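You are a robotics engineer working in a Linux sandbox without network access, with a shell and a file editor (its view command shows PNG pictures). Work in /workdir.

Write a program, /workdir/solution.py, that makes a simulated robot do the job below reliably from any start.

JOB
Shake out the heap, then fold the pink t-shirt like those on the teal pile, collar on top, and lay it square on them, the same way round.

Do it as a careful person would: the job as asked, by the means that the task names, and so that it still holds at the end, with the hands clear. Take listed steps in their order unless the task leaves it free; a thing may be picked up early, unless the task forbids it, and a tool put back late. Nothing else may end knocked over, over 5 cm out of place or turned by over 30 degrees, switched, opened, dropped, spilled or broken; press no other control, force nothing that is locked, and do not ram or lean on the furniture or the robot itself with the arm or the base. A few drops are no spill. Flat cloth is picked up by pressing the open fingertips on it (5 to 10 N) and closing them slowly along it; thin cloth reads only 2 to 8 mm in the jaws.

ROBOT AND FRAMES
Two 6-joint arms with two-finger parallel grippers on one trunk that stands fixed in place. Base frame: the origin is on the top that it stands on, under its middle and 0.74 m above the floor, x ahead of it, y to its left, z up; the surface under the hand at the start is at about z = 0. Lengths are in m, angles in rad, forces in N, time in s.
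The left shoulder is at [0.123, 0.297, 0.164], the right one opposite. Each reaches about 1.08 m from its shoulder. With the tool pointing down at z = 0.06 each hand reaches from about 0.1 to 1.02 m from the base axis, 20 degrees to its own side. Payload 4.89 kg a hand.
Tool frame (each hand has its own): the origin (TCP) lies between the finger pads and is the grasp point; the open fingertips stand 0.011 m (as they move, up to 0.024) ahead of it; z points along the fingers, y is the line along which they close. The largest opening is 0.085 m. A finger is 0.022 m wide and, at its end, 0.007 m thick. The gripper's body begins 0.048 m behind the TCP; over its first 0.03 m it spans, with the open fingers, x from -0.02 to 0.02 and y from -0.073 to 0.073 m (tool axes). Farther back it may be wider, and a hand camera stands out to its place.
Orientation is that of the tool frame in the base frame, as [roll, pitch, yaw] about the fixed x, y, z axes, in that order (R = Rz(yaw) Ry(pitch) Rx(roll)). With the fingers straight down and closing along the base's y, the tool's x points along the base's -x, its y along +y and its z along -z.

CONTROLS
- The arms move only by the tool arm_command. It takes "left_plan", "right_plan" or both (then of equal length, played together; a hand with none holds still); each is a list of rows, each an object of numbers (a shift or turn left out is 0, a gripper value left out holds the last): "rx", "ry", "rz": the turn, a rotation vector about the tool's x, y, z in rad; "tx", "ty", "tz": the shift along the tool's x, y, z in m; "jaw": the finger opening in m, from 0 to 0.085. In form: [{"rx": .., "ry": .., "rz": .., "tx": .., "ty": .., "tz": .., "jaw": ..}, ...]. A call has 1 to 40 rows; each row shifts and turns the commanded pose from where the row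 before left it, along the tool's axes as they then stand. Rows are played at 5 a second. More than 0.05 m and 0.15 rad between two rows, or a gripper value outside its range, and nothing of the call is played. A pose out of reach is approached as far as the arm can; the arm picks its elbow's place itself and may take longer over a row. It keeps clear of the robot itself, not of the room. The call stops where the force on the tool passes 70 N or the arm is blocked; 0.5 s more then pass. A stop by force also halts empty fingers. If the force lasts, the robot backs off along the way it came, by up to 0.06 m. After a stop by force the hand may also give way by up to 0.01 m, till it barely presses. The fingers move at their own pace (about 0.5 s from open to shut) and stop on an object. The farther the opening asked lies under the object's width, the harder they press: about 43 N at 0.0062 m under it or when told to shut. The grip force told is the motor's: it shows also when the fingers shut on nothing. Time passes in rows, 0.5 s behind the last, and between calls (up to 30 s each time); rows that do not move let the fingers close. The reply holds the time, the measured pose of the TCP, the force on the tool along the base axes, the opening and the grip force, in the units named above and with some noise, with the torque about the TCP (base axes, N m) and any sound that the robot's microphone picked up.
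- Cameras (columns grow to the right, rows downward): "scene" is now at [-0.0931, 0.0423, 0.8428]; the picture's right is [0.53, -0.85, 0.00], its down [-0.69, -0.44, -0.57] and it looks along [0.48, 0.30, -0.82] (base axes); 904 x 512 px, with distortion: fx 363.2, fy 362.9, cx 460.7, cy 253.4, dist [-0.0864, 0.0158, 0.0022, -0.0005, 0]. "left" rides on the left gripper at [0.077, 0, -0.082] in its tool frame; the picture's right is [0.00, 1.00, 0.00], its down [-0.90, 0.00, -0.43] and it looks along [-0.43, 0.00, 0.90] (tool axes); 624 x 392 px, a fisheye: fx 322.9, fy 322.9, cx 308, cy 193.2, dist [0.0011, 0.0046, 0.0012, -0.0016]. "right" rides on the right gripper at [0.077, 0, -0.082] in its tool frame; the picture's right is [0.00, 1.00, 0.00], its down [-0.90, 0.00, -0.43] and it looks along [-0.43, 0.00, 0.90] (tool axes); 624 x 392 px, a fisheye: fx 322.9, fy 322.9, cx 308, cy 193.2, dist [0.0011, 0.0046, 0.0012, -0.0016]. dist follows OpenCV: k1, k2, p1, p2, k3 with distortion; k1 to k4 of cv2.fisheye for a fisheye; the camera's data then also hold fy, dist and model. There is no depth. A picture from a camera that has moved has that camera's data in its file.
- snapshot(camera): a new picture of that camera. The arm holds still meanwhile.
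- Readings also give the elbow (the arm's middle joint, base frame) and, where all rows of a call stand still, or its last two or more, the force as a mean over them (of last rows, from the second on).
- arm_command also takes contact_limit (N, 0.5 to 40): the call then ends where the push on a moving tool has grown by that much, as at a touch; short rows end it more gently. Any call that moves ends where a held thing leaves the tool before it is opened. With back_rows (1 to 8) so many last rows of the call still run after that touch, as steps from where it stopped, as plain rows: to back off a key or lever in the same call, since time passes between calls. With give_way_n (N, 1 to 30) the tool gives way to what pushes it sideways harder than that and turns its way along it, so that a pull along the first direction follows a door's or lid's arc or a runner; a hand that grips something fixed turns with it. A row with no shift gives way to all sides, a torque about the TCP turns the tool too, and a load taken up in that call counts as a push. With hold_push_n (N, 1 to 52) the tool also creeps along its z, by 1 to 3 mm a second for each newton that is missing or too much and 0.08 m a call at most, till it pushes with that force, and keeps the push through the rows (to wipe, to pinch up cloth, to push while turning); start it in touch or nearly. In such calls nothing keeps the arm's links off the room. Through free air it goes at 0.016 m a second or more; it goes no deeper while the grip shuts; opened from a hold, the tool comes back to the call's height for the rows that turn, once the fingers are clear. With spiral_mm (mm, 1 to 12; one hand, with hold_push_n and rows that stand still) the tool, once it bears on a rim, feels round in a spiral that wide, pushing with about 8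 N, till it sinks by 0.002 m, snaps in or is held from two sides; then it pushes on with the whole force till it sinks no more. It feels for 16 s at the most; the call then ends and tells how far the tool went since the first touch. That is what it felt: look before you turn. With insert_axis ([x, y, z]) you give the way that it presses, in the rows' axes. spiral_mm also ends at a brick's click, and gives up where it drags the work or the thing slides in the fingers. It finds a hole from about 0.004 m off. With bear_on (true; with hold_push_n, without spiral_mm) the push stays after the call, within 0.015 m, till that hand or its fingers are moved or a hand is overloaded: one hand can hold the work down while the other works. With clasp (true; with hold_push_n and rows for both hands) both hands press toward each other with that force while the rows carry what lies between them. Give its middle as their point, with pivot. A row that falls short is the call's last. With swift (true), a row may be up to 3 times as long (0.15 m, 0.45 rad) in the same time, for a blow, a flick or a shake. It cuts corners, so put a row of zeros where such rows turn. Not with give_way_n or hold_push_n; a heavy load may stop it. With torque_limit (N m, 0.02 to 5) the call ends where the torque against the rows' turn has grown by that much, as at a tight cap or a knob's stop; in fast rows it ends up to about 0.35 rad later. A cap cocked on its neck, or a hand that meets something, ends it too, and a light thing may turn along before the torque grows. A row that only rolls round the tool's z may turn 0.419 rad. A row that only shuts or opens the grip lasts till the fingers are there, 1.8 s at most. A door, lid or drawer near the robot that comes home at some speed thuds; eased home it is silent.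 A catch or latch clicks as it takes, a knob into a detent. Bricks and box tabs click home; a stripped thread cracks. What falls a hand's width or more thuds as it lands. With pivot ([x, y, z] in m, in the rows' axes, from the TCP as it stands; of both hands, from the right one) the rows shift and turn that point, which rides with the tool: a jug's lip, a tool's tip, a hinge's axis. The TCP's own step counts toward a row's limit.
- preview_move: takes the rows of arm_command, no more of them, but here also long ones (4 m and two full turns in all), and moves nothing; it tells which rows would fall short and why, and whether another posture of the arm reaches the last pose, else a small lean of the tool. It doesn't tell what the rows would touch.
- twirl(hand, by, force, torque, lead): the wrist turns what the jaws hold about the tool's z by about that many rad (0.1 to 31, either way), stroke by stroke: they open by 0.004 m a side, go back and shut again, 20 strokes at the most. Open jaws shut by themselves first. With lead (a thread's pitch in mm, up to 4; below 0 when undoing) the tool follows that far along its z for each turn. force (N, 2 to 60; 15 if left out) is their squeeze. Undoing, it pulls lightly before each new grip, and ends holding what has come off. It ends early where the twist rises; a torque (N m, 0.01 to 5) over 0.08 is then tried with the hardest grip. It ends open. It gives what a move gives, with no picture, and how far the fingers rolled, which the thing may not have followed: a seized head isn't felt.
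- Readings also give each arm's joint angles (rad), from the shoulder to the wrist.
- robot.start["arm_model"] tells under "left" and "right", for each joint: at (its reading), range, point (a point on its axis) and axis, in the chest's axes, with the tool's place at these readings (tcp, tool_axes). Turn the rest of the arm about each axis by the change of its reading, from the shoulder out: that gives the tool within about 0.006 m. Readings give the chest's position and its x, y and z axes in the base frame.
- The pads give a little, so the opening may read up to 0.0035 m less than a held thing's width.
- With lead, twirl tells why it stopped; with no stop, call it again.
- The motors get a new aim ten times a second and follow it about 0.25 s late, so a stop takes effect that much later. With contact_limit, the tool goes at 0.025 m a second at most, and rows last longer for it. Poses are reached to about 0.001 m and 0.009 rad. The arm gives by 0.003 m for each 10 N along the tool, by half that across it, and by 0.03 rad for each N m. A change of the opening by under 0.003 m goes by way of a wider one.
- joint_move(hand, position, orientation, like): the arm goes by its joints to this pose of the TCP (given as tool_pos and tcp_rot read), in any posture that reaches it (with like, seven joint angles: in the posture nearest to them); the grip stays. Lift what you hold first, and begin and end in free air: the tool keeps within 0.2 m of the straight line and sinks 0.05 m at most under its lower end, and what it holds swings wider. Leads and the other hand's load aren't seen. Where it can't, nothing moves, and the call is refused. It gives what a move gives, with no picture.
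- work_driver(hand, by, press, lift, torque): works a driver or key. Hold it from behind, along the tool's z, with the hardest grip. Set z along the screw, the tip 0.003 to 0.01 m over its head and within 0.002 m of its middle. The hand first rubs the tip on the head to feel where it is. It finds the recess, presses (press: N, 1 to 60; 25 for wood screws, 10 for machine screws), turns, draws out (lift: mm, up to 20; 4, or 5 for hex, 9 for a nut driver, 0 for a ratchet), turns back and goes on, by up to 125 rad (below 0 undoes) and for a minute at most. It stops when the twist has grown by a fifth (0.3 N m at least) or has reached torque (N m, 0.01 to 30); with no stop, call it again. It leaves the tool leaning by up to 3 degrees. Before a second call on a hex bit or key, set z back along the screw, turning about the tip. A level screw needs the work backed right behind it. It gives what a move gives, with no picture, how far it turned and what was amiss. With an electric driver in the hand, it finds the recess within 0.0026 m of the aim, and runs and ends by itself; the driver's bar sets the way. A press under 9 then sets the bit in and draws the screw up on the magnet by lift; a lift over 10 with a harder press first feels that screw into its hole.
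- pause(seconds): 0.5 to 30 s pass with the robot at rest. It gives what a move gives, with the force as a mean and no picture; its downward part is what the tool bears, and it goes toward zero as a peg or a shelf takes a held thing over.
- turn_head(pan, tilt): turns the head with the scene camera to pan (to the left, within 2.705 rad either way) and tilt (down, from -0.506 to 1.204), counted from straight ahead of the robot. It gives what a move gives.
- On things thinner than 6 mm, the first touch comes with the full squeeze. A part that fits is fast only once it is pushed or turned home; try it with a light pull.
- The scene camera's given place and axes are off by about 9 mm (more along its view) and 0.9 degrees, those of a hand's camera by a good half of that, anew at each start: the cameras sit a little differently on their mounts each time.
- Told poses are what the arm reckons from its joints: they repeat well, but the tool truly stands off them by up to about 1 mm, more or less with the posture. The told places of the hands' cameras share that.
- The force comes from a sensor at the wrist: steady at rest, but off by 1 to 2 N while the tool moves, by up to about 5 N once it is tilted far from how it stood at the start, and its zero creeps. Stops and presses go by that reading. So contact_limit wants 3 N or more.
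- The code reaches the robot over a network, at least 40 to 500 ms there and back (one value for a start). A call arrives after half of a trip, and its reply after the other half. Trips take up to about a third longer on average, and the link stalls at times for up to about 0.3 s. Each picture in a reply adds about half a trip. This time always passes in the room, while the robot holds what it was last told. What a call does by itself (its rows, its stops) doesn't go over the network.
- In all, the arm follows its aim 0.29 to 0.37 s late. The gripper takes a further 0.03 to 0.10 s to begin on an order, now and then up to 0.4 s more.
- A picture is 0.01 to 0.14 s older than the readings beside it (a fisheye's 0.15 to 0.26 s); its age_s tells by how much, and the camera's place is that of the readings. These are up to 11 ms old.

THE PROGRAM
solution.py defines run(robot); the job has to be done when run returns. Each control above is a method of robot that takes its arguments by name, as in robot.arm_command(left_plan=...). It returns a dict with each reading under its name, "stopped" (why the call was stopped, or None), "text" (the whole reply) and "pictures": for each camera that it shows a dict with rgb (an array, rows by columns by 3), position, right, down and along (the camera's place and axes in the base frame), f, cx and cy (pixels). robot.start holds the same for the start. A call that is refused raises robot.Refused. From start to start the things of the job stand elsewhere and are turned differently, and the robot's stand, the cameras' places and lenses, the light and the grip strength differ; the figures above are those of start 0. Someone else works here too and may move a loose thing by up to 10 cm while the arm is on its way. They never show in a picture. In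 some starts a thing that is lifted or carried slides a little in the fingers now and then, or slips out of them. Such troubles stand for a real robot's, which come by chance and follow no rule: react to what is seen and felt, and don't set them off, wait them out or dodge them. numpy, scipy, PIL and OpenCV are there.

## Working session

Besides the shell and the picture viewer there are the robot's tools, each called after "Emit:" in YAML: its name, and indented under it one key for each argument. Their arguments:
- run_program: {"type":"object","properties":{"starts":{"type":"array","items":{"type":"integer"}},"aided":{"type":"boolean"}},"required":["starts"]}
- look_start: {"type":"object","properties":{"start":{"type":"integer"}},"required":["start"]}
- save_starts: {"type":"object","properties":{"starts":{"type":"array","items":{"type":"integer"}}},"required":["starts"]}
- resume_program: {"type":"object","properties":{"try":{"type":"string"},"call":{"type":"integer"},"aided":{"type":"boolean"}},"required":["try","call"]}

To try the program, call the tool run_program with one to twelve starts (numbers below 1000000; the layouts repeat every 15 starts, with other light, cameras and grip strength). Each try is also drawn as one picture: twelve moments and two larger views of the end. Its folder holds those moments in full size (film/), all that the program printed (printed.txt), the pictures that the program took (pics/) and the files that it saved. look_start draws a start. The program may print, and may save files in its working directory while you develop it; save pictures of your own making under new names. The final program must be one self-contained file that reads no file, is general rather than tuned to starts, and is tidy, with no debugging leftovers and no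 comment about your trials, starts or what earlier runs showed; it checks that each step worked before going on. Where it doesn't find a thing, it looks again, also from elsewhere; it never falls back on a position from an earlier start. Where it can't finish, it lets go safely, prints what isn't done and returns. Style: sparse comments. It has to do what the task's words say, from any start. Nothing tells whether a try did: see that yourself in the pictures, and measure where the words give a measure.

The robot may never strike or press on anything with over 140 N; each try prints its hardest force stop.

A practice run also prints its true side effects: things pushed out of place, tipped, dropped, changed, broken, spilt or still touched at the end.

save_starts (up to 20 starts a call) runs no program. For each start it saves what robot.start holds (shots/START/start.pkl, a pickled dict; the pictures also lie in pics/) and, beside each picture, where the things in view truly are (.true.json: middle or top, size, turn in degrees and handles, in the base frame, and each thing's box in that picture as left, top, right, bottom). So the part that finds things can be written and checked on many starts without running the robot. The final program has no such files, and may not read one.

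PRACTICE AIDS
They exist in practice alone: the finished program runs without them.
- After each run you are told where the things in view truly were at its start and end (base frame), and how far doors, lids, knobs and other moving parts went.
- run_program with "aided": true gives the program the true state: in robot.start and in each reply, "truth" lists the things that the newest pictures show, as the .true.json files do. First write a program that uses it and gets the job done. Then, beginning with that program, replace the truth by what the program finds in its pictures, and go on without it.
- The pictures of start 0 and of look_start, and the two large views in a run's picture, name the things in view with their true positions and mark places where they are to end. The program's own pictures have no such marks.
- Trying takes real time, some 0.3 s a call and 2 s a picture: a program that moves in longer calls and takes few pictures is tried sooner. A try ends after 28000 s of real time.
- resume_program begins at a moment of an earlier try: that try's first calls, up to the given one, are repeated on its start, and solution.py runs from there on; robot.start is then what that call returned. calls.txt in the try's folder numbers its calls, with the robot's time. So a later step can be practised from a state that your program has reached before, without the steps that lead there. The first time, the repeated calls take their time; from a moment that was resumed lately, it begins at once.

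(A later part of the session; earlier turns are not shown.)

```bash
cd /workdir/dev; cat src/p4_cloth.py src/p5_hands.py
```

```text
# ---------------------------------------------------------------- shapes

def mirrored(half):
    half = np.array(half, float)
    return np.vstack([half, half[::-1] * [1, -1]])


def along_line(corners, step=0.012):
    return np.vstack([np.linspace(a, b, int(np.linalg.norm(b - a) / step) + 1, endpoint=False)
                      for a, b in zip(corners[:-1], corners[1:])] + [corners[-1:]])


# A shirt's pose lies midway between the collar's two peaks and heads out of the collar.
LENGTH, HALF_WIDTH = 0.435, 0.154
FOLD_LINE, HALF_LINE = 0.085, 0.216
SHIRT = mirrored([(-0.017, 0.02), (0, 0.054), (-0.034, 0.111), (-0.075, 0.222), (-0.168, 0.196),
                  (-0.172, HALF_WIDTH), (-LENGTH, HALF_WIDTH)])
NECKLINE = along_line(mirrored([(-0.017, 0.02), (0, 0.054), (-0.016, 0.08)])[[2, 1, 0, 5, 4, 3]], 0.006)
SHOULDERS = mirrored(along_line(np.array([(-0.02, 0.087), (-0.034, 0.111), (-0.042, 0.135)])))
FLANKS = mirrored(along_line(np.array([(-0.21, HALF_WIDTH), (0.04 - LENGTH, HALF_WIDTH)])))
HEM = along_line(np.array([(-LENGTH, 0.13), (-LENGTH, -0.13)]))
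SLEEVES = mirrored([(-0.07, 0.24)])
FOLDED = mirrored([(-0.012, 0.02), (0, 0.05), (-0.024, 0.088), (-0.208, 0.087), (-0.217, 0.075)])
PILE_BOUNDS = np.array([(-0.221, -0.093), (0.004, 0.093)])
PILE_TOP = 0.04


class Patch:
    """One connected area in a view."""

    def __init__(self, view, mask):
        self.view, self.plain = view, mask
        self.mask = ndimage.binary_fill_holes(ndimage.binary_closing(mask, iterations=2) | mask)
        self.area = self.mask.sum() * view.step ** 2
        self.centre = view.xy[self.mask].mean(0)
        outline = max(cv2.findContours(self.mask.astype(np.uint8), cv2.RETR_EXTERNAL, cv2.CHAIN_APPROX_NONE)[0], key=len)
        self.outline = view.xy[outline[:, 0, 1], outline[:, 0, 0]]
        inner, outer = ndimage.distance_transform_edt(self.mask), ndimage.distance_transform_edt(~self.mask)
        self.distance = (np.where(self.mask, 0.5 - inner, outer - 0.5) * view.step).astype(np.float32)
        hidden = ~ndimage.binary_erosion(view.seen, iterations=2)
        self.cut = hidden[outline[:, 0, 1], outline[:, 0, 0]].mean()

    @classmethod
    def find(cls, view, mask, least=0.004, most=0.3):
        labels = ndimage.label(ndimage.binary_opening(mask, iterations=1))[0]
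        areas = np.bincount(labels.ravel())[1:] * view.step ** 2
        areas[areas > most] = 0
        return cls(view, labels == areas.argmax() + 1) if len(areas) and areas.max() > least else None

    def outside(self, points):
        return self.view.at(self.distance, points)

    def fit(self, points, pose, weights=1.0):
        """The pose near the given one that brings these points onto the outline."""
        return optimize.least_squares(lambda p: weights * self.outside(place(p, points)), pose, loss="soft_l1",
                                      f_scale=0.004, x_scale=[1, 1, 5], diff_step=None, max_nfev=40).x

    def misfit(self, points, pose):
        return np.sqrt(np.mean(self.outside(place(pose, points)) ** 2))

    def shift_from(self, other):
        """How far it seems to have moved since another view."""
        both = ndimage.binary_erosion(self.view.seen & other.view.seen, iterations=12)
        points = other.outline[self.view.at(both, other.outline) > 0.5][::4]
        return self.fit(points - other.centre, np.r_[other.centre, 0])[:2] - other.centre

    def nearest(self, points):
        return self.outline[np.linalg.norm(self.outline - points[:, None], axis=-1).argmin(1)]

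    def inset(self, point, depth):
        """From a corner, a little way into the cloth."""
        near = self.mask & (np.linalg.norm(self.view.xy - point, axis=-1) < 0.045)
        return point + depth * unit((self.view.xy[near].mean(0) if near.any() else self.centre) - point)

    def corners(self):
        """The outline's jutting points and how much of a small disc round each is cloth."""
        size = int(0.03 / self.view.step)
        disc = cv2.getStructuringElement(cv2.MORPH_ELLIPSE, (2 * size + 1,) * 2).astype(np.float32)
        share = self.view.at(cv2.filter2D(self.mask.astype(np.float32), -1, disc / disc.sum()), self.outline)
        picked = []
        for k in np.argsort(share):
            if share[k] < 0.43 or len(picked) < 3:
                if all(np.linalg.norm(self.outline[k] - self.outline[j]) > 0.045 for j in picked):
                    picked.append(k)
        return self.outline[picked], share[picked]

    def edges(self, pose, along, width=0.012):
        """The left and right edge at these distances along a pose."""
        points = local(pose, self.outline)
        bands = [points[abs(points[:, 0] - a) < width, 1] for a in np.atleast_1d(along)]
        return np.array([(band.max(), band.min()) if len(band) else (0, 0) for band in bands]).T


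def shirt_pose(cloth, folded=(), turns=np.arange(12) * np.pi / 6):
    """The best pose of a spread shirt with these sides (1 left, -1 right) folded under, and by how much its
    worst part misses, in units of what is allowed."""
    low, high = (side * (FOLD_LINE + 0.006 if side in folded else 1) for side in (-1, 1))
    shape, shoulders, flanks, hem = (np.clip(part, [-1, low], [1, high]) for part in (SHIRT, SHOULDERS, FLANKS, HEM))
    points = np.vstack([NECKLINE, shoulders, flanks, hem])
    weights = np.repeat([1.5, 1, 1, 0.4], [len(NECKLINE), len(shoulders), len(flanks), len(hem)])
    weights[np.isin(points[:, 1], (low, high))] = 0.3
    found = []
    for turn in turns:
        pose = np.r_[cloth.centre + 0.21 * toward(turn), turn]
        pose = cloth.fit(points, np.r_[place(pose, [0, -flanks[:, 1].mean()]), turn], weights)
        stray = max(-cv2.pointPolygonTest(shape.astype(np.float32), p, True) for p in local(pose, cloth.outline[::4]))
        found.append((max(cloth.misfit(NECKLINE, pose) / 0.007, cloth.misfit(shoulders, pose) / 0.014,
                          cloth.misfit(flanks, pose) / (0.018 if folded else 0.011), cloth.misfit(hem, pose) / 0.03,
                          stray / 0.035), pose))
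    return min(found, key=lambda f: f[0])[::-1]


def hem_poses(cloth):
    """Shirt poses whose hem and lower flanks follow the outline, each with its misfit and its two corners."""
    points = np.vstack([HEM, FLANKS[FLANKS[:, 0] < -0.28]])
    corners, found = cloth.corners()[0], []
    for a, b in itertools.permutations(corners, 2):
        turn = heading(a - b) - np.pi / 2
        if 0.23 < np.linalg.norm(a - b) < 0.35 and (cloth.centre - a) @ toward(turn) > 0.06:
            pose = cloth.fit(points, np.r_[(a + b) / 2 + LENGTH * toward(turn), turn])
            ends = place(pose, [(-LENGTH, HALF_WIDTH), (-LENGTH, -HALF_WIDTH)])
            off = np.linalg.norm(ends - [a, b], axis=1).mean()
            found.append((cloth.misfit(points, pose) + 0.2 * off, pose, np.array([a, b])))
    return sorted(found, key=lambda f: f[0])


def shows_print(cloth, pose):
    """Whether the flowers of the shirt's front show on its chest."""
    view = cloth.view
    a, b = np.moveaxis(local(pose, view.xy), -1, 0)
    chest = (a > -0.21) & (a < -0.06) & (abs(b) < 0.07) & (cloth.distance < 0.012) & ~cloth.plain
    wood = (cloth.distance > 0.02) & (cloth.distance < 0.06) & view.seen
    strange = (view.saturation < 0.5 * np.median(view.saturation[wood])) | (cloth.distance < -0.002)
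    return (chest & strange).sum() * view.step ** 2 > 1.5e-4


def untidiness(cloth, pile):
    """By how much the worst measure of the shirt on the pile misses, in units of what is allowed."""
    points = local(pile, cloth.outline)
    bounds = np.array([points.min(0), points.max(0)])
    sides = np.abs(cloth.edges(pile, np.linspace(bounds[0, 0] + 0.02, bounds[1, 0] - 0.04, 12), 0.008))
    corners = [(along, across) for along in (bounds[0, 0], bounds[1, 0] - 0.02) for across in bounds[:, 1]]
    return max(abs(bounds - PILE_BOUNDS).max() / 0.022, abs(np.diff(bounds - PILE_BOUNDS, axis=0)).max() / 0.024,
               (sides.max(1) - np.median(sides, 1)).max() / 0.016, cloth.outside(place(pile, corners)).max() / 0.035,
               2.0 * (not shows_print(cloth, pile)))


def pile_pose(pile):
    """The pose of the top shirt of the pile, and its misfit."""
    points = along_line(np.vstack([FOLDED, FOLDED[:1]]), 0.006)
    grey = np.log(pile.view.rgb.sum(-1) + 1)
    lines = np.abs(ndimage.gaussian_laplace(grey, 0.003 / pile.view.step))
    arc = toward(np.linspace(0.65, 1.35, 15) * np.pi)
    neck = np.vstack([arc * [r, 0.05] for r in np.linspace(0.03, 0.075, 8)])
    found = []
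    for turn in np.arange(0, 2 * np.pi, np.pi / 4):
        pose = pile.fit(points, np.r_[pile.centre + 0.112 * toward(turn), turn])
        here, opposite = (pile.view.at(lines, place(pose, p)).mean() for p in (neck, -neck - [0.217, 0]))
        found.append((pile.misfit(points, pose) - 0.001 * np.clip(np.log(here / opposite), -1, 1), pose))
    return min(found, key=lambda f: f[0])[::-1]


# ---------------------------------------------------------------- moving

class Hands:
    """The robot with its latest readings."""

    def __init__(self, robot):
        self.robot, self.reading = robot, dict(robot.start)
        self.arms = [Arm(robot.start["arm_model"][side], np.array(robot.start["chest position"])) for side in SIDES]
        self.bases = np.array([arm.base[:2] for arm in self.arms])
        self.camera_errors = np.zeros((2, 2))

    def call(self, control, **arguments):
        try:
            reply = getattr(self.robot, control)(**arguments)
        except self.robot.Refused as refusal:
            raise Trouble(f"{control} was refused: {refusal}")
        self.reading.update(reply)
        return reply

    def unwound(self, states):
        states = np.array(states, float)
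        states[:, 3] -= [arm.winding(state) for arm, state in zip(self.arms, states)]
        return states

    @property
    def state(self):
        states = []
        for side in SIDES:
            axes = Rotation.from_euler("xyz", self.reading[side + "_tcp_rot"]).as_matrix()
            angles = Rotation.from_matrix(axes * [-1, 1, -1]).as_euler("ZYX") * [1, -1, 1]
            states.append(np.r_[self.reading[side + "_tool_pos"] + TIP * axes[:, 2], angles])
        return self.unwound(states)

    @property
    def openings(self):
        return np.array([self.reading[side + "_finger_gap"] for side in SIDES])

    @property
    def holding(self):
        return (self.openings > 0.0008) & (self.openings < 0.016)

    def balls(self):
        found = [POST]
        for arm, state, opening in zip(self.arms, self.state, self.openings):
            tcp, axes = tool_pose(state)
            found.append(np.delete(np.c_[arm.solve(state)[2], Arm.RADII], Arm.FINGERS, 0))
            found += [np.r_[tcp + axes @ [0, y * (opening / 2 + 0.005), z], 0.013]
                      for y in (-1, 1) for z in (0.006, -0.004, -0.014, -0.026)]
        return np.vstack(found)

    def picture(self, camera):
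        picture = dict(self.call("snapshot", camera=camera)["pictures"][camera])
        if camera in SIDES:
            i = SIDES.index(camera)
            picture["position"] = picture["position"] - np.r_[self.level_axes(i) @ self.camera_errors[i], 0]
        return picture

    def level_axes(self, i):
        return tool_pose(self.state[i])[1][:2, :2]

    def rows(self, states):
        tcp, axes = tool_pose(np.array([self.state, *states]))
        back = np.swapaxes(axes[:-1], -1, -2)
        shifts = (back @ np.diff(tcp, axis=0)[..., None])[..., 0]
        turns = Rotation.from_matrix((back @ axes[1:]).reshape(-1, 3, 3)).as_rotvec().reshape(-1, 2, 3)
        return [[dict(zip(("tx", "ty", "tz", "rx", "ry", "rz"), map(float, row))) for row in rows]
                for rows in np.swapaxes(np.dstack([shifts, turns]), 0, 1)]

    def within_reach(self, states):
        left, right = self.rows(states[np.unique(np.linspace(1, len(states) - 1, 40).round().astype(int))])
        left[0]["jaw"] = right[0]["jaw"] = 0.03
        try:
            return "short" not in self.robot.preview_move(left_plan=left, right_plan=right)["text"]
        except self.robot.Refused:
            return True

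    def move(self, states, jaws=(None, None), step=0.04, **options):
        """Goes through these states; returns True if it ended early at a touch that was asked for."""
        last, fine = self.state, []
        for state in states:
            turn = abs(state - last)[:, 3:].sum(1).max()
            count = int(max((np.linalg.norm((state - last)[:, :3], axis=1).max() + TIP * turn) / step, turn / 0.14)) + 1
            fine += [last + (state - last) * (k + 1) / count for k in range(count)]
            last = state
        for k in range(0, len(fine), 40):
            plans = self.rows(fine[k:k + 40])
            for plan, jaw in zip(plans, jaws):
                if jaw is not None:
                    plan[0]["jaw"] = jaw
            reply = self.call("arm_command", left_plan=plans[0], right_plan=plans[1], **options)
            if reply["stopped"] and "contact_limit" in options:
                return True
            if reply["stopped"] or np.linalg.norm((self.state - fine[k:k + 40][-1])[:, :3], axis=1).max() > 0.02:
                raise Trouble(f"a move ended early: {reply['stopped'] or 'out of reach'}")
        return False

    def command(self, used, rows, **options):
        return self.call("arm_command", **{side + "_plan": rows for side, u in zip(SIDES, used) if u}, **options)

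    def open(self, used, opening):
        self.command(used, [{"jaw": opening}])

    def pinch(self, used, opening, deep):
        """Presses the open fingertips on the cloth and closes them along it; a deep pinch gathers every layer."""
        jaws = np.r_[np.linspace(opening, 0, 9 if deep else 5)[1:], 0, 0]
        closing = [{"jaw": float(jaw), "rz": 0.012 * (-1) ** k} for k, jaw in enumerate(jaws)]
        self.command(used, [{"jaw": opening}] * (2 + deep) + closing, hold_push_n=10 if deep else 7)
```

```bash
cd /workdir/dev; cat src/p1_arm.py src/p2_plan.py src/p3_vision.py
```

```text
# ---------------------------------------------------------------- arms

def tool_pose(state):
    angles = state[..., 3:].reshape(-1, 3) * [1, -1, 1]
    axes = Rotation.from_euler("ZYX", angles).as_matrix().reshape(state.shape[:-1] + (3, 3)) * [-1, 1, -1]
    return state[..., :3] - TIP * axes[..., 2], axes


def gaps(a, ra, b, rb):
    squares = dot(a, a)[..., None] + dot(b, b)[..., None, :] - 2 * a @ np.swapaxes(b, -1, -2)
    return np.sqrt(np.maximum(squares, 1e-9)) - ra[..., None] - rb[..., None, :]


class Arm:
    """Inverse kinematics of one arm, and its shape as a chain of balls."""
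    RADII = np.repeat([0.065, 0.068, 0.052, 0.066, 0.056, 0.045, 0.046, 0.03, 0.02, 0.024],
                      [3, 2, 4, 2, 1, 5, 9, 2, 2, 1])
    ROOT, ELBOW, WRIST, KNUCKLE, HAND, FINGERS = 5, 12, 17, 19, 24, slice(28, 30)

    def __init__(self, model, chest):
        points, tcp = np.array(model["point"]) + chest, np.array(model["tcp"]) + chest
        across, wrist = np.array(model["axis"][1]), np.array(model["axis"][5])
        self.base = points[0]
        self.side = np.sign(self.base[1])
        self.shoulder = abs((points[1] - points[0]) @ across)
        self.offset = abs((points[5] - points[0]) @ across)
        self.upper = np.linalg.norm(np.cross(points[3] - points[1], across))
        self.fore = np.linalg.norm(np.cross(points[4] - points[3], across))
        self.link = abs((points[6] - points[5]) @ wrist)
        self.hand = np.linalg.norm(np.cross(tcp - points[5], wrist))
        self.limits = np.array(model["range"])[[0, 1, 3, 4, 5, 6]] + [0.1, -0.1]
        self.limits[4] = 0.4, np.pi - 0.4

    def solve(self, state):
        """Joint angles, how far the wrist lies outside its reach (two ways), and the balls' centres."""
        tcp, axes = tool_pose(state)
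        x, y, z = axes[..., 0], axes[..., 1], axes[..., 2]
        wrist = tcp - self.hand * z
        d = wrist - self.base
        radius = np.hypot(d[..., 0], d[..., 1])
        swing = heading(d) + self.side * np.arcsin(np.minimum(self.offset / radius, 1))
        ahead = np.stack([np.cos(swing), np.sin(swing), 0 * swing], -1)
        inward = -self.side * np.cross(UP, ahead)
        link = unit(np.cross(z, np.cross(UP, ahead)))
        knuckle = wrist - self.link * link
        out, up = dot(knuckle - self.base, ahead), knuckle[..., 2] - self.base[2]
        reach = np.hypot(out, up)
        bend = np.arccos(np.clip((reach ** 2 - self.upper ** 2 - self.fore ** 2) / (2 * self.upper * self.fore), -1, 1))
        lift = np.arctan2(out, up) - np.arctan2(self.fore * np.sin(bend), self.upper + self.fore * np.cos(bend))
        twist = state[..., 3] - swing
        twist += wrap(np.arctan2(dot(np.cross(link, x), z), -dot(link, x)) - twist)
        joints = np.stack([-self.side * swing, lift, bend, lift + bend + np.arctan2(link[..., 2], dot(link, ahead)),
                           np.arccos(np.clip(dot(z, inward), -1, 1)), self.side * twist], -1)
        base = self.base + 0 * ahead
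        elbow = base + self.upper * (ahead * np.sin(lift)[..., None] + UP * np.cos(lift)[..., None])
        fore_end = knuckle - self.offset * inward

        def chain(a, b, n):
            return [a + (b - a) * t for t in np.linspace(0, 1, n)]

        balls = (chain(base - 0.12 * UP, base + 0.02 * UP, 3) + [base + 0.07 * inward, base + 0.155 * inward]
                 + chain(base + self.shoulder * inward, elbow + self.shoulder * inward, 6)[1:-1]
                 + [elbow + k * inward for k in (0.155, 0.08, 0.015)] + chain(elbow, fore_end, 7)[1:-1]
                 + chain(fore_end - 0.02 * inward, knuckle, 3) + [knuckle - 0.03 * link, wrist]
                 + chain(wrist - 0.02 * z, tcp - 0.15 * z, 3) + [tcp - 0.017 * x - 0.099 * z]
                 + [tcp - 0.055 * z + k * y for k in (0.042, -0.042)] + [tcp + k * y for k in (0.018, -0.018)]
                 + [tcp + 0.078 * x - 0.096 * z])
        beyond = np.stack([reach - (self.upper + self.fore - 0.025), self.offset + 0.07 - radius], -1)
        return joints, beyond, np.stack(balls, -2)

    def winding(self, states):
        """The whole turns of yaw that are to be taken off these states to keep the last joint in its range."""
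        twist = self.side * self.solve(states)[0][..., 5]
        return 2 * np.pi * np.round((twist.max() + twist.min()) / (4 * np.pi))


# ---------------------------------------------------------------- planning

# The camera post as balls (x, y, z, radius).
POST = np.array([[0, 0, 0.04, 0.055], [0.02, 0, 0.1, 0.035], [-0.07, 0, 0.1, 0.04], [-0.16, 0, 0.84, 0.11]]
                + [[-0.16 * t, 0, 0.1 + 0.7 * t, 0.028] for t in np.linspace(0, 1, 12)])

# How firmly each number of a hand's state is held to its aim.
FREE = np.array([0.3, 0.3, 0.5, 0.02, 0.05, 0.05])
LOOSE = np.array([2, 2, 2, 0.1, 0.1, 0.1])
CARRY = np.array([1, 1, 10, 0.1, 0.1, 0.1])
TRACK = np.array([100, 100, 100, 0.2, 0.15, 0.15])
NEAR = np.array([100, 100, 100, 0.5, 0.2, 0.3])
LAND = np.array([30, 30, 100, 0.6, 0.4, 0.4])
CORNER = np.array([100, 100, 100, 0.3, 0.3, 30])
CREASE = np.array([100, 100, 100, 1.5, 0.3, 30])
FIXED = np.full(6, 100.0)

Knot = namedtuple("Knot", "aim firm span floor hang sight")


def knot(aim, firm, span=0.0, floor=-1.0, hang=0.0, sight=(0, 0, 0, 0)):
    """An aim for both hands. They stay span apart, empty ones stay above floor, cloth of length hang dangles from them,
    and sight is (x, y, radius, hand): the circle that the arms are to leave in view of that hand's camera."""
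    return Knot(np.array(aim, float), firm + np.zeros((2, 6)), span, floor + np.zeros(2), hang + np.zeros(2),
                np.array(sight, float))


def stacked(knots):
    return Knot(*map(np.array, zip(*knots)))


class Route:
    """A chain of knots. After planning, states holds what the hands are to do at each of them.
    Without a firmness, the first knot is where the hands are now."""

    def __init__(self, start, firm=None, **limits):
        self.given = firm is None
        self.knots = [knot(start, FIXED if self.given else firm, **limits)]
        self.states, self.cost, self.strain, self.caution = None, np.inf, np.inf, 1.0
        self.marks = {"start": 0}

    def to(self, aim, firm, way=None, mark=None, **limits):
        last, aim = self.knots[-1].aim, np.array(aim, float)
        change = aim - last
        count = int(max(np.linalg.norm(change[:, :3], axis=1).max() / 0.085, abs(change[:, 3:]).max() / 0.4)) + 1
        self.knots += [knot(last + change * k / count, firm if way is None else way, **limits) for k in range(1, count)]
        self.knots.append(knot(aim, firm, **limits))
        self.marks[mark] = len(self.knots) - 1
        return self

    def split(self, k):
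        """Adds a knot halfway between knot k and the next."""
        a, b = self.knots[k:k + 2]
        self.knots.insert(k + 1, Knot((a.aim + b.aim) / 2, *map(np.minimum, a[1:], b[1:])))
        self.states = np.insert(self.states, k + 1, self.states[k:k + 2].mean(0), 0)
        self.marks = {mark: n + int(n > k) for mark, n in self.marks.items()}

    def after(self, lead):
        """Puts a planned route that ends where this one starts in front of it."""
        steps = len(lead.states) - 1
        self.marks = {mark: k + steps for mark, k in self.marks.items()} | {"start": 0, "hover": steps}
        self.states, self.cost = np.concatenate([lead.states[:-1], self.states]), self.cost + lead.cost

    @property
    def end(self):
        return self.knots[-1].aim.copy()


class Planner:
    """Bends routes, as far as their firmness allows, till the arms clear each other and the room."""
    SMOOTH = np.array([1, 1, 1, 0.15, 0.3, 0.3])
    WEIGHT, ALLOWED, COMFORT = 30, 0.008, 0.04

    def __init__(self, arms, table):
        self.arms, self.table = arms, table
        self.random = np.random.default_rng(0)

    def rules(self, states, knots):
        """By how many metres each rule is broken: first those where room to spare is welcome, then the others.
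        States are (..., knot, hand, 6)."""
        r, limb, wide, exact, bodies = Arm.RADII, np.arange(len(Arm.RADII)) < Arm.WRIST, [], [], []
        for i, arm in enumerate(self.arms):
            joints, beyond, balls = arm.solve(states[..., i, :])
            bodies.append(balls)
            height, tip = balls[..., 2], states[..., i, :3]
            overhang = 0.04 + 0.3 * np.maximum(height - r - 0.2, 0) + 3 * np.maximum(height - r - 0.5, 0)
            overhang[..., :Arm.ELBOW] = 1
            room = np.where(self.table.walls, -0.03 - 0.025 * limb[:, None], overhang[..., None])
            cloth = tip[..., None, :] - UP * (knots.hang[:, i, None] * np.linspace(0.1, 1, 5))[..., None]
            cloth_room = np.where(knots.hang[:, i, None] > 0, 0.02, -1) + np.zeros(5)
            sight = knots.sight[:, 2:3] * ((knots.sight[:, 3:] != i) | (np.arange(len(r)) < Arm.ELBOW))
            aside = np.linalg.norm(balls[..., :2] - knots.sight[:, None, :2], axis=-1) - r
            wide += [0.2 * np.maximum(joints - arm.limits[:, 1], arm.limits[:, 0] - joints), beyond,
                     0.03 - gaps(balls[..., Arm.KNUCKLE:, :], r[Arm.KNUCKLE:], balls[..., :9, :], r[:9]).min(-1),
                     0.015 - gaps(balls, r, POST[:, :3], POST[:, 3]).min(-1)[..., Arm.ROOT:],
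                     (self.table.past(balls) + r[:, None] - room).max(-1)[..., Arm.ROOT:]]
            exact += [0.01 - gaps(balls[..., Arm.HAND:, :], r[Arm.HAND:], balls[..., 12:18, :], r[12:18]).min(-1),
                      np.delete(r + 0.025 - height, Arm.FINGERS, -1)[..., Arm.ROOT:],
                      (knots.floor[:, i] - tip[..., 2])[..., None],
                      -gaps(cloth, cloth_room, balls[..., :9, :], r[:9]).min(-1),
                      (0.1 * (sight > 0) * (sight * (1.1 - height / 0.7) - aside))[..., 3:]]
        between = gaps(bodies[0], r, bodies[1], r)
        margin, empty = 0.023 + 0.012 * (np.arange(Arm.HAND) < Arm.ELBOW), knots.floor.max(-1, keepdims=True) > 0.1
        wide += [margin - between[..., :Arm.HAND, :].min(-1), margin - between[..., :Arm.HAND].min(-2)]
        exact += [0.012 - between[..., Arm.HAND:, Arm.HAND:].min(-1),
                  0.12 * empty * (0.06 - between[..., Arm.ELBOW:, :].min(-1))]
        apart = states[..., 0, :3] - states[..., 1, :3]
        off_span = np.stack([np.linalg.norm(apart, axis=-1) - knots.span, apart[..., 2]], -1)
        exact = [np.maximum(np.concatenate(exact, -1), 0), (knots.span > 0)[:, None] * off_span]
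        return np.concatenate(wide, -1), np.concatenate(exact, -1)

    def strain(self, states, knots=None):
        """The worst broken rule at each state."""
        wide, exact = self.rules(states, knots or stacked([knot(state, FIXED) for state in states]))
        return np.maximum(wide.max(-1), abs(exact).max(-1))

    def relax(self, knots, chained, rounds, start=None, caution=1.0):
        """Damped Gauss-Newton on all knots; unless chained, each is solved by itself."""
        knots = stacked(knots)
        count, aim, firm = len(knots.aim), knots.aim.reshape(-1, 12), knots.firm.reshape(-1, 12) ** 2
        smooth = np.tile(self.SMOOTH, 2) ** 2 * chained
        links = np.diff(np.eye(count if chained else 1), axis=0)
        links = links.T @ links
        probes = np.vstack([np.zeros(12), 1e-4 * np.eye(12)])[:, None]

        def residuals(x):
            wide, exact = self.rules(x.reshape(x.shape[:-1] + (2, 6)), knots)
            wide = self.WEIGHT * np.maximum(wide, 0) + caution * np.maximum(wide + self.COMFORT, 0)
            return np.concatenate([wide, self.WEIGHT * exact], -1)

        def costs(x):
            each = (residuals(x) ** 2).sum(-1) + (firm * (x - aim) ** 2).sum(-1)
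            each[..., 1:] += (smooth * np.diff(x, axis=-2) ** 2).sum(-1)
            return each

        x = aim.copy() if start is None else start.reshape(-1, 12)
        shares = np.array([1, 0.5, 0.2, 0.06, 0])[:, None, None]
        for _ in range(rounds):
            values = residuals(x + probes)
            slopes = np.moveaxis((values[1:] - values[0]) / 1e-4, 0, 1)
            blocks = slopes @ slopes.transpose(0, 2, 1) + (firm + 0.01)[:, None] * np.eye(12)
            pull = (slopes @ values[0][..., None])[..., 0] + firm * (x - aim)
            if chained:
                matrix = linalg.block_diag(*blocks) + np.kron(links, np.diag(smooth))
                step = np.linalg.solve(matrix, (pull + links @ x * smooth).ravel()).reshape(-1, 12)
            else:
                step = np.linalg.solve(blocks, pull[..., None])[..., 0]
            size = abs(step * np.tile([3, 3, 3, 1, 1, 1], 2)).max(None if chained else 1, keepdims=True)
            tries = x - shares * step / np.maximum(size / 0.5, 1)
            each = costs(tries)
            best = np.full(count, each.sum(1).argmin()) if chained else each.argmin(0)
            x, cost = tries[best, np.arange(count)], each[best, np.arange(count)]
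            if each[-1].sum() - cost.sum() < 1e-3 * cost.sum():
                break
        return x.reshape(-1, 2, 6), cost

    def judge(self, groups):
        """A quick cost for each group of separate knots."""
        knots = [k for group in groups for k in group]
        cost = np.concatenate([self.relax(knots[k:k + 200], False, 10)[1] for k in range(0, len(knots), 200)])
        return np.add.reduceat(cost, np.cumsum([0] + [len(group) for group in groups[:-1]]))

    def settle(self, route):
        """Relaxes a route, with more knots where the way between two breaks a rule. Returns each knot's strain."""
        for last in (False, False, False, True):
            states, cost = self.relax(route.knots, True, 40, route.states, route.caution)
            route.states, route.cost = states, cost[int(route.given):].sum()
            strain = self.strain(states, stacked(route.knots))
            between = self.strain((states + np.concatenate([states[:1], states[:-1]])) / 2) - 0.004
            for values in (strain, between):
                values[:2] -= max(values[0], 0) * route.given
            if last or strain.max() > self.ALLOWED or between.max() < self.ALLOWED:
                return np.maximum(strain, between)
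            for k in np.flatnonzero(between[1:] > self.ALLOWED / 2)[::-1]:
                route.split(k)

    def plan(self, route, retries=0):
        """Whether the route can be gone. Each retry begins from the best of many postures at the most strained knot."""
        if not route.given:
            aims = stacked(route.knots).aim
            winding = [arm.winding(aims[:, i]) for i, arm in enumerate(self.arms)]
            for k in route.knots:
                k.aim[:, 3] -= winding
        route.states = stacked(route.knots).aim if route.states is None else route.states
        for left in range(retries, -1, -1):
            strain = self.settle(route)
            route.strain, worst, index = strain.max(), strain.argmax(), np.arange(len(strain))
            if route.strain < self.ALLOWED or not left:
                return route.strain < self.ALLOWED
            scatter = self.random.normal(0, [0, 0, 0, 0.35, 0.35, 0.35], (40, 2, 6))
            tries, costs = self.relax([route.knots[worst]] * 40, False, 15, route.knots[worst].aim + scatter)
            window = np.exp(-((index - worst) / 5) ** 2) * (index >= route.given)
            route.states = route.states + window[:, None, None] * (tries[costs.argmin()] - route.states[worst])


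# ---------------------------------------------------------------- pictures

def project(camera, points):
    d = np.asarray(points, float) - camera["position"]
    x, y, z = (d @ np.asarray(camera[axis]) for axis in ("right", "down", "along"))
    k = camera["dist"]
    if camera["model"] == "fisheye":
        r = np.hypot(x, y) + 1e-12
        t = np.arctan2(r, z)
        scale = t * np.polyval([k[3], k[2], k[1], k[0], 1], t * t) / r
        u, v, valid = x * scale, y * scale, t < 1.1
    else:
        a, b = x / np.maximum(z, 1e-3), y / np.maximum(z, 1e-3)
        r2 = a * a + b * b
        scale = np.polyval([k[4], k[1], k[0], 1], r2)
        u = a * scale + 2 * k[2] * a * b + k[3] * (r2 + 2 * a * a)
        v = b * scale + 2 * k[3] * a * b + k[2] * (r2 + 2 * b * b)
        valid = (z > 0.02) & (r2 < 2.6)
    pixels = np.stack([camera["f"] * u + camera["cx"], camera["fy"] * v + camera["cy"]], -1)
    return np.where(valid[..., None], pixels, -1e4)


class View:
    """A picture redrawn from above on the plane at height z. Rows run along x and columns along y."""

    def __init__(self, camera, balls, centre, half, step=0.0015, z=0.005):
        self.step, self.origin = step, np.asarray(centre, float)[:2] - half
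        cells = np.arange(int(2 * half / step))
        self.xy = self.origin + step * np.stack(np.meshgrid(cells, cells, indexing="ij"), -1)
        pixels = project(camera, np.dstack([self.xy, np.full(self.xy.shape[:2], z)])).astype(np.float32)
        clear = np.full(camera["rgb"].shape[:2], 255, np.uint8)
        ring = toward(np.linspace(0, 2 * np.pi, 16))
        for *ball, radius in balls:
            ray = np.array(ball) - camera["position"]
            if np.linalg.norm(ray) > 1.5 * radius:
                a = unit(np.cross(ray, camera["right"]))
                rim = project(camera, ball + 1.1 * radius * ring @ [a, unit(np.cross(ray, a))])
                if (rim[:, 0] > -1e4).sum() > 2:
                    cv2.fillConvexPoly(clear, cv2.convexHull(rim[rim[:, 0] > -1e4].astype(np.int32)), 0)
        self.rgb = cv2.remap(np.ascontiguousarray(camera["rgb"]), pixels, None, cv2.INTER_CUBIC).astype(np.float32)
        self.seen = cv2.remap(clear, pixels, None, cv2.INTER_LINEAR) == 255
        smooth = cv2.GaussianBlur(self.rgb, (0, 0), 0.8)
        self.hue, self.saturation, self.value = np.moveaxis(cv2.cvtColor(smooth / 255, cv2.COLOR_RGB2HSV), -1, 0)

    def at(self, image, points):
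        cells = np.moveaxis((np.asarray(points) - self.origin) / self.step, -1, 0)
        return ndimage.map_coordinates(image.astype(np.float32), cells, order=1, mode="nearest")

    def pink(self):
        return (((self.hue > 300) | (self.hue < 8)) & (self.saturation > 0.2) & (self.value > 0.1)) & self.seen

    def teal(self):
        return (abs(self.hue - 178) < 38) & (self.saturation > 0.15) & self.seen


class Table:
    """The table top as a rectangle, and which of its edges stand against a wall."""

    def __init__(self, views):
        view = views[0]
        seen = np.sum([v.seen for v in views], 0)

        def mean(images):
            return np.sum([image * v.seen for image, v in zip(images, views)], 0) / np.maximum(seen, 1)

        teal = mean([v.teal() for v in views])
        hue, saturation = mean([v.hue for v in views]), mean([v.saturation for v in views])
        near = (seen > 0) & (np.linalg.norm(view.xy - [0.15, 0], axis=-1) < 0.25) & (abs(hue - 35) < 20)
        if near.sum() < 50:
            raise Trouble("the table isn't in view")
        redder, paler = np.median(hue[near]) - hue, np.median(saturation[near]) - saturation
        unlike = np.hypot(np.maximum(redder / 3.6, -redder / 40), np.maximum(paler / 0.15, -paler / 0.35))
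        likeness = np.clip(2.4 - 2.4 * unlike, -2, 1) * (seen > 0)
        likeness[mean([v.pink() for v in views]) + teal > 0.2] = 0
        labels = ndimage.label(teal > 0.6)[0]
        panel = (teal > 0.6) & (np.bincount(labels.ravel())[labels] * view.step ** 2 > 0.08)
        radius, bearing = np.linalg.norm(view.xy, axis=-1), np.degrees(heading(view.xy)).astype(int) % 360
        nearest = np.full(360, np.inf)
        np.minimum.at(nearest, bearing[panel], radius[panel])
        likeness[radius >= nearest[bearing]] = -2
        line = np.arange(-1.2, 1.2, 0.01)
        grid = np.stack(np.meshgrid(line, line, indexing="ij"), -1)
        zero, best = len(line) // 2, -np.inf
        for turn in np.radians(np.arange(-45, 45, 1.0)):
            turned = view.at(likeness, place(np.array([0, 0, turn]), grid))
            spans = [slice(zero - 5, zero + 30), slice(zero - 30, zero + 30)]
            for axis in (0, 1, 0, 1, 0, 1):
                sums = np.cumsum(turned[:, spans[1]].sum(1) if axis == 0 else turned[spans[0]].sum(0))
                spans[axis] = slice(np.argmin(sums[:zero]) + 1, zero + np.argmax(sums[zero:]) + 1)
            if turned[tuple(spans)].sum() > best:
                best, self.pose = turned[tuple(spans)].sum(), np.array([0, 0, turn])
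                self.extent = np.array([[line[s.start] - 0.005, line[s.stop - 1] + 0.005] for s in spans])
        self.normals = toward(self.pose[2] + np.pi * np.array([1, 0, 1.5, 0.5]))
        self.offsets = self.extent.ravel() * [-1, 1, -1, 1]
        past = self.past(view.xy)
        strips = [(past[..., k] > 0.02) & (past[..., k] < 0.09) & (np.delete(past, k, -1).max(-1) < 0) & (seen > 0)
                  for k in range(4)]
        self.walls = np.array([strip.sum() < 20 or teal[strip].mean() > 0.4 for strip in strips])

    def past(self, points):
        """How far points lie beyond each edge."""
        return points[..., :2] @ self.normals.T - self.offsets
```

```bash
cd /workdir/dev; cat src/z_dev.py; cat flat.py; cat mocks.sh
```

```text
# ================================================================ development hooks
import time as _time, traceback as _tb, pickle as _pk, functools as _ft
_LOG = open("log.txt", "w", buffering=1)
_S = {"n": 0, "depth": 0, "calls": 0, "job": None}
np.set_printoptions(precision=3, suppress=True, linewidth=200)


def _short(v):
    if isinstance(v, np.ndarray):
        return str(np.round(v * 1.0, 3).tolist()) if v.size <= 12 else f"arr{v.shape}"
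    if isinstance(v, (float, np.floating)):
        return f"{v:.4f}"
    if isinstance(v, (tuple, list)):
        return "(" + ", ".join(_short(x) for x in v[:4]) + (", ...%d" % len(v) if len(v) > 4 else "") + ")"
    if isinstance(v, Patch):
        return f"Patch(area {v.area:.4f} at {np.round(v.centre, 3).tolist()} cut {v.cut:.3f})"
    if isinstance(v, Route):
        return f"Route({len(v.knots)} cost {v.cost:.3f} strain {v.strain:.4f})"
    if isinstance(v, (View, Job, Hands, Planner)) or callable(v) or hasattr(v, "__next__"):
        return "_"
        return "{" + ", ".join(f"{k}: {_short(x)}" for k, x in v.items()) + "}"
    return str(v)


def _log(*a):
    job = _S["job"]
    clock = job.hands.reading.get("clock", 0) if job else 0
    print(f"[{_S['calls']:3d} {clock:6.1f}] " + "  " * _S["depth"] + " ".join(_short(x) for x in a), file=_LOG)


def _trace(owner, name, enter=True):
    f = owner[name] if isinstance(owner, dict) else getattr(owner, name)

    @_ft.wraps(f)
    def g(*a, **k):
        if enter:
            _log(">", name, *[x for x in a if not isinstance(x, (Job, Hands))], *k.items())
        _S["depth"] += 1
        t = _time.process_time()
        try:
            r = f(*a, **k)
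        except Trouble as e:
            _S["depth"] -= 1
            _log("!", name, repr(e))
            raise
        _S["depth"] -= 1
        if r is not None or not enter:
            _log("<", name, r, f"cpu {_time.process_time() - t:.1f}")
        return r
    if isinstance(owner, dict):
        owner[name] = g
    else:
        setattr(owner, name, g)


def _px(view, p):
    n = view.xy.shape[0]
    c = (np.asarray(p)[..., :2] - view.origin) / view.step
    return np.int32(np.round(np.stack([n - 1 - c[..., 1], n - 1 - c[..., 0]], -1)))


def _draw(poly=None, points=None, colour=(255, 255, 0), text=None):
    if "view" not in _S:
        return
    view, im = _S["view"], _S["im"]
    if poly is not None:
        cv2.polylines(im, [_px(view, poly)], True, colour, 1, cv2.LINE_AA)
    for p in ([] if points is None else _px(view, points).reshape(-1, 2)):
        cv2.circle(im, tuple(map(int, p)), 4, colour, 2)
    if text:
        _S["line"] += 1
        cv2.putText(im, text, (4, 16 * _S["line"]), 0, 0.5, (255, 255, 255), 1, cv2.LINE_AA)
    cv2.imwrite(f"v{_S['n']:02d}.png", im[..., ::-1])


def _hook(owner, name):
    def deco(h):
        f = owner[name] if isinstance(owner, dict) else getattr(owner, name)
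        g = _ft.wraps(f)(lambda *a, **k: h(f, *a, **k))
        if isinstance(owner, dict):
            owner[name] = g
        else:
            setattr(owner, name, g)
    return deco


@_hook(Job, "find")
def _(f, self, name, *a, **k):
    patch = f(self, name, *a, **k)
    _S["n"] += 1
    _S["view"], _S["line"] = patch.view, 0
    _S["im"] = np.ascontiguousarray(np.clip(patch.view.rgb, 0, 255).astype(np.uint8)[::-1, ::-1])
    _S["im"][~patch.view.seen[::-1, ::-1]] //= 2
    _draw(text=f"{_S['n']} {name} call {_S['calls']}")
    _log("picture", _S["n"], patch)
    if _S.get("truth"):
        _pk.dump(_S["truth"], open(f"truth{_S['n']:02d}.pkl", "wb"))
    return patch


@_hook(Job, "look")
def _(f, self, *a, **k):
    view = f(self, *a, **k)
    _pk.dump((_S["camera"], self.hands.balls(), a, k), open(f"look{_S['calls']:03d}.pkl", "wb"))
    return view


@_hook(Hands, "picture")
def _(f, self, camera):
    _S["camera"] = f(self, camera)
    _S["truth"] = self.reading.get("truth")
    return _S["camera"]


@_hook(Job, "take")
def _(f, self, route, used, *a, **k):
    _draw(points=route.states[route.marks["pinch"]][used], colour=(0, 255, 0))
    _pk.dump((route.states, route.marks), open(f"route{_S['n']:02d}.pkl", "wb"))
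    return f(self, route, used, *a, **k)


@_hook(globals(), "shirt_pose")
def _(f, cloth, folded=(), *a, **k):
    r = f(cloth, folded, *a, **k)
    if r[1] < 3:
        _draw(place(r[0], SHIRT))
    _draw(text=f"misfit {r[1]:.2f} folded {list(folded)}")
    return r


@_hook(globals(), "pile_pose")
def _(f, *a, **k):
    r = f(*a, **k)
    _draw(place(r[0], FOLDED))
    return r


@_hook(Hands, "call")
def _(f, self, control, **k):
    _S["calls"] += 1
    r = f(self, control, **k)
    if control == "arm_command":
        opts = {n: v for n, v in k.items() if not n.endswith("_plan")}
        _log("cmd", len(k.get("left_plan") or k.get("right_plan")), opts, "stop", r["stopped"], "gap", self.openings * 1000,
             "F", np.round(r["left_force"]), np.round(r["right_force"]), "at", np.round(self.state, 2))
        if "short" in r["text"]:
            _log("text", r["text"][:400].replace("\n", " "))
    return r


@_hook(Hands, "within_reach")
def _(f, self, states):
    _S["calls"] += 1
    r = f(self, states)
    if not r:
        left, right = self.rows(states[np.unique(np.linspace(1, len(states) - 1, 40).round().astype(int))])
        _S["calls"] += 1
        left[0]["jaw"] = right[0]["jaw"] = 0.03
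        _log("preview says short", self.robot.preview_move(left_plan=left, right_plan=right)["text"][:500].replace("\n", " "))
        _pk.dump(states, open(f"short{_S['calls']:03d}.pkl", "wb"))
    return r


@_hook(Planner, "plan")
def _(f, self, route, *a):
    r = f(self, route, *a)
    if not r:
        _S["failed"] = _S.get("failed", 0) + 1
    return r


@_hook(Job, "choose")
def _(f, self, routes, purpose, *a, **k):
    _S["failed"], t = 0, _time.process_time()
    try:
        r = f(self, routes, purpose, *a, **k)
        _log("chose", purpose, r, "failed", _S["failed"], f"cpu {_time.process_time() - t:.1f}")
        return r
    except NoWay:
        _log("no way", purpose, "failed", _S["failed"], f"cpu {_time.process_time() - t:.1f}")
        raise


@_hook(Job, "calibrate")
def _(f, self, *a):
    f(self, *a)
    _log("camera errors", self.hands.camera_errors * 1000)


@_hook(Job, "__init__")
def _(f, self, robot):
    f(self, robot)
    _S["job"] = self


@_hook(Job, "step")
def _(f, self):
    _pk.dump({k: v for k, v in self.__dict__.items() if k not in ("hands", "planner", "table")} | {"table": self.table.__dict__},
             open(f"job{_S['calls']:03d}.pkl", "wb"))
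    return f(self)


for _name in "survey calibrate find_spots step lift_corners lift_one lift_two lift_hem spread stretch shake put_down fold_side stack unstack recover take".split():
    if hasattr(Job, _name):
        _trace(Job, _name)
for _name in "still_there glimpse folding_costs".split():
    if hasattr(Job, _name):
        _trace(Job, _name, False)
for _name in "shirt_pose pile_pose untidiness shows_print hem_poses".split():
    if _name in globals():
        _trace(globals(), _name, False)
_run = run


VARIANTS = {}


def run(robot):
    import os
    try:
        if VARIANTS:
            n = int(os.getcwd().split("start")[-1])
            globals().update(VARIANTS.get(n, {}))
            _log("layout", n, str(VARIANTS.get(n)), os.getcwd())
        _run(robot)
    except Exception:
        _tb.print_exc(file=_LOG)
        print(_tb.format_exc()[-600:])


def _restore(robot, table):
    """table: list of (run, call); picks the one whose clock matches this resume."""
    import re, glob
    def clock(run, call):
        return float(open(f"/workdir/runs/{run}/calls.txt").read().splitlines()[call - 1].split()[1])
    k = int(np.argmin([abs(clock(*e[:2]) - robot.start["clock"]) for e in table]))
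    run, call = table[k][:2]
    first = _pk.load(open(f"/workdir/shots/{int(run.split('start')[1]) % 15}/start.pkl", "rb"))
    for key in ("arm_model", "chest position"):
        if key not in robot.start:
            robot.start[key] = first[key]
    job = Job(robot)
    path = [f for f in sorted(glob.glob(f"/workdir/runs/{run}/job*.pkl")) if int(f[-7:-4]) <= call][-1]
    d = _pk.load(open(path, "rb"))
    job.table = Table.__new__(Table)
    job.table.__dict__ = d.pop("table")
    job.__dict__.update(d)
    job.planner = Planner(job.hands.arms, job.table)
    _S["calls"] = call
    _log("restored", run, call, path)
    return job, k
from zoom import *
import os
def wr(cloth,pose):
    v=cloth.view; a,b=np.moveaxis(local(pose,v.xy),-1,0)
    grey=np.log(v.rgb.sum(-1)+1)
    lines=ndimage.gaussian_laplace(grey,0.003/v.step)*(0.003/v.step)**2
    body=(a<-0.24)&(a>0.035-LENGTH)&(cloth.distance<-0.015)
    return np.sqrt(np.mean(lines[body]**2))*1000,np.percentile(lines[body],98)*1000
ims=[]
for a in sys.argv[1:]:
  for d in sorted(glob.glob(f'/workdir/runs/{a}*')):
    run=os.path.basename(d); log=open(d+'/log.txt').read(); last=None
    for m in re.finditer(r'picture (\d+) Patch\(area (\S+)[^\n]*\n[^\n]*< shirt_pose \((\[.*?\]), ([\d.]+)',log):
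        if float(m[4])<1.25 and float(m[2])>0.115 and m[3][:5]!=last:
            last=m[3][:5]
            v=view_of(run,int(m[1]),0.4); cl=Patch.find(v,v.pink()); pose,mf=shirt_pose(cl,turns=[eval(m[3])[2]])
            h=cl.outside(place(pose,HEM)); w=wr(cl,pose)
            t=f'{run[1:3]}/{run[9:]}:{m[1]} m{mf:.2f} h{h.mean()*1000:.0f},{h.max()*1000:.0f} w{w[0]:.0f},{w[1]:.0f}'
            vv=view_of(run,int(m[1]),0.26,0.52/250); im=show(vv); cv2.putText(im,t,(2,14),0,0.45,(0,0,0),3); cv2.putText(im,t,(2,14),0,0.45,(255,255,255),1); ims.append((w[1],im))
ims.sort(key=lambda i:i[0]); print(len(ims)); sheet([i[1] for i in ims],8)
export OMP_NUM_THREADS=1 OPENBLAS_NUM_THREADS=1
echo $@ | tr ' ' '\n' | xargs -P2 -I{} sh -c 'python /workdir/dev/mock.py {} $SEED > /tmp/m{}.txt 2>&1'; for s in $@; do echo "== $s: $(sort /tmp/m$s.txt | uniq -c | cut -c5-150 | tail -5 | tr '\n' '|')"; done
```

```bash
cd /workdir/dev; cat strip.py; python strip.py 022 2>&1 | tail -40; cat ev.py; cat sm.py
```

```text
from zoom import *
import os
def strip(run):
    log=open(f'/workdir/runs/{run}/log.txt').read()
    ms=list(re.finditer(r'picture (\d+) [^\n]*\n[^\n]*< shirt_pose \((\[.*?\])[^\n]*\n(?:(?!.*> step).*\n)*?[^\n]*> stack',log))
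    if not ms: return run+' none',None
    m=ms[-1]; n=int(m[1]); pose=np.array(eval(m[2]))
    v=view_of(run,n,0.26,0.0013); cl=Patch.find(v,v.pink())
    e=cl.edges(pose,[-0.05,-0.13,-0.216,-0.3,-0.385]); o=local(pose,cl.outline)
    mm=lambda a:' '.join(f'{x*1000:4.0f}' for x in np.ravel(a))
    out=f'{run[:3]}/{run[9:]:>3} L {mm(e[0])} R {mm(e[1])} W {mm(e[0]-e[1])} len {mm([o[:,0].min()])}'
    f=f'/workdir/runs/{run}/truth{n:02d}.pkl'
    if os.path.exists(f):
        pink=[t for t in pickle.load(open(f,'rb')) if t['name'].startswith('pink')][0]
        out+=' hem '+mm(local(pose,np.array(pink['own_corners'])[:2,:2])[:,1])+' top '+mm([pink['top_z']])
        T=pickle.load(open(sorted(glob.glob(f'/workdir/runs/{run}/truth*.pkl'))[-1],'rb')); pink=[t for t in T if t['name'].startswith('pink')][0]; teal=[t for t in T if 'teal' in t['name']]
        if teal and pink['centre'][2]>0.03:
            top=max(teal,key=lambda t:t['centre'][2]); P=np.r_[top['centre'][:2],np.radians(top['yaw']+90)]
            out+=' -> '+mm(local(P,np.array(pink['own_corners'])[:2,:2])[:,1])
    return out,lab(show(v),run[9:])
if __name__=='__main__':
    ims=[]
    for a in sys.argv[1:]:
        for d in sorted(glob.glob(f'/workdir/runs/{a}*')):
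            o,im=strip(os.path.basename(d)); print(o)
            if im is not None: ims.append(im)
    sheet(ims,4 if len(ims)<9 else 5)
022/ 15 L   88   86   86   85   85 R  -84  -81  -80  -77  -83 W  173  168  166  162  168 len -436 hem    9  -22 top   26 ->   38  -37
022/ 16 L   92   95   92   88   85 R  -86  -85  -84  -85  -88 W  178  180  176  173  173 len -439 hem   15  -29 top   27 ->   34  -86
022/ 18 L   88   84   86   86   86 R  -85  -87  -84  -81  -88 W  173  171  169  167  175 len -431 hem   23  -30 top   29 ->   38  -53
022/ 20 L   86   85   86   84   83 R  -89  -81  -80  -81  -84 W  175  166  165  165  167 len -434 hem   13  -18 top   31 ->   22  -49
022/ 22 L   83   84   83   83   83 R  -84  -83  -82  -85  -90 W  167  167  166  168  173 len -441 hem   11  -23 top   33
022/ 23 L   85   87   89   87   87 R  -94  -91  -91  -88  -88 W  179  178  179  175  175 len -438 hem   24  -21 top   24 ->   43  -49
022/ 24 L   88   84   82   82   83 R  -91  -88  -83  -84  -81 W  179  172  165  166  164 len -435 hem   19   -7 top   28 ->   30  -65
022_start25 none
022/ 26 L   90   80   65   72   83 R  -84  -72  -65  -72  -88 W  174  153  130  144  171 len -413 hem   48  -48 top   46
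022/ 27 L   97   94   89   84   80 R  -92  -90  -86  -85  -88 W  190  184  175  169  168 len -442 hem    4  -21 top   26 ->   38  -33
022_start28 none
022/ 29 L   92   88   89   87   83 R  -83  -80  -84  -82  -82 W  174  168  173  169  165 len -437 hem    9  -16 top   26 ->   29  -55
from zoom import *
import os
def ev(run):
    fs=sorted(glob.glob(f'/workdir/runs/{run}/truth*.pkl')); log=open(f'/workdir/runs/{run}/log.txt').read()
    if not fs: return run+' no truth'
    T=pickle.load(open(fs[-1],'rb')); pink=[t for t in T if t['name'].startswith('pink')][0]; teal=[t for t in T if 'teal' in t['name']]
    if not teal or pink['centre'][2]<0.03: return run+' not on pile'
    top=max(teal,key=lambda t:t['centre'][2]); P=np.r_[top['centre'][:2],np.radians(top['yaw']+90)]
    c=local(P,np.array(pink['corners'])[:,:2]); c=c[np.argsort(np.arctan2(c[:,1],c[:,0]))]  # back right, front right, front left, back left
    mm=lambda a:' '.join(f'{x*1000:4.0f}' for x in np.ravel(a))
    v=view_of(run,-1,0.2,0.001,z=0.055); cl=Patch.find(v,v.pink()); o=local(P,cl.outline)
    pl=re.findall(r'< pile_pose \((\[.*?\])',log); pp=np.array(eval(pl[-1])) if pl else P
    pe=np.r_[local(P,place(pp,[-0.108,0])),wrap(pp[2]-P[2])/17.45]
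    hem=local(P,np.array(pink['own_corners'])[:2,:2])
    return (f"{run[:3]}/{run[9:]:>3} W {mm([c[2,1]-c[1,1],c[3,1]-c[0,1]])} y {mm([(c[2,1]+c[1,1])/2,(c[3,1]+c[0,1])/2])} xback {mm(c[[0,3],0])} neck {mm(local(P,pink['neck'][:2]))} hemx {mm(hem[:,0])} top {pink['top_z']*1000:.0f}"
      f" | seen x {mm([o[:,0].min(),o[:,0].max()])} y {mm([o[:,1].min(),o[:,1].max()])} | pile err {mm(pe)}")
if __name__=='__main__':
    for a in sys.argv[1:]:
        for d in sorted(glob.glob(f'/workdir/runs/{a}*')): print(ev(os.path.basename(d)))
import sys,glob,re,os
def sm(run):
    out=[]
    for l in open(f'/workdir/runs/{run}/log.txt'):
        if m:=re.search(r'picture (\d+)',l): out.append(f'#{m[1]}')
        elif m:=re.search(r'< shirt_pose .*\], ([\d.]+)\)',l): out.append(f'm{float(m[1]):.1f}')
        elif m:=re.search(r'< untidiness ([\d.]+)',l): out.append(f'U{float(m[1]):.2f}')
        elif m:=re.search(r'> (lift_hem|lift_corners|lift_one|fold_side|stack|unstack|recover)',l): out.append(m[1].replace('lift_','').replace('fold_','').upper())
        elif m:=re.search(r'hold_push.*gap \[([\d.]+), ([\d.]+)\]',l): out.append(f'({m[1]},{m[2]})')
        elif m:=re.search(r'< stretch ([\d.]+)',l): out.append(f's{float(m[1]):.2f}')
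        elif m:=re.search(r'! step (\w+)\(.(.*).\)',l): out.append(f'!{m[2][-22:]}!')
        elif 'no way' in l and '!' not in l: out.append('noway')
        elif 'Traceback' in l: out.append('CRASH')
        if (m:=re.search(r'cmd \d+ (\{.*\}) stop (?!None)(.{30})',l)) and 'contact_limit: 3' not in m[1]: out.append(f'STOP[{l[1:4]} {m[2]}]')
    return run[:4]+run[9:]+': '+' '.join(out)
for a in sys.argv[1:]:
    for d in sorted(glob.glob(f'/workdir/runs/{a}'+('' if '_' in a else '*'))): print(sm(os.path.basename(d)))
```

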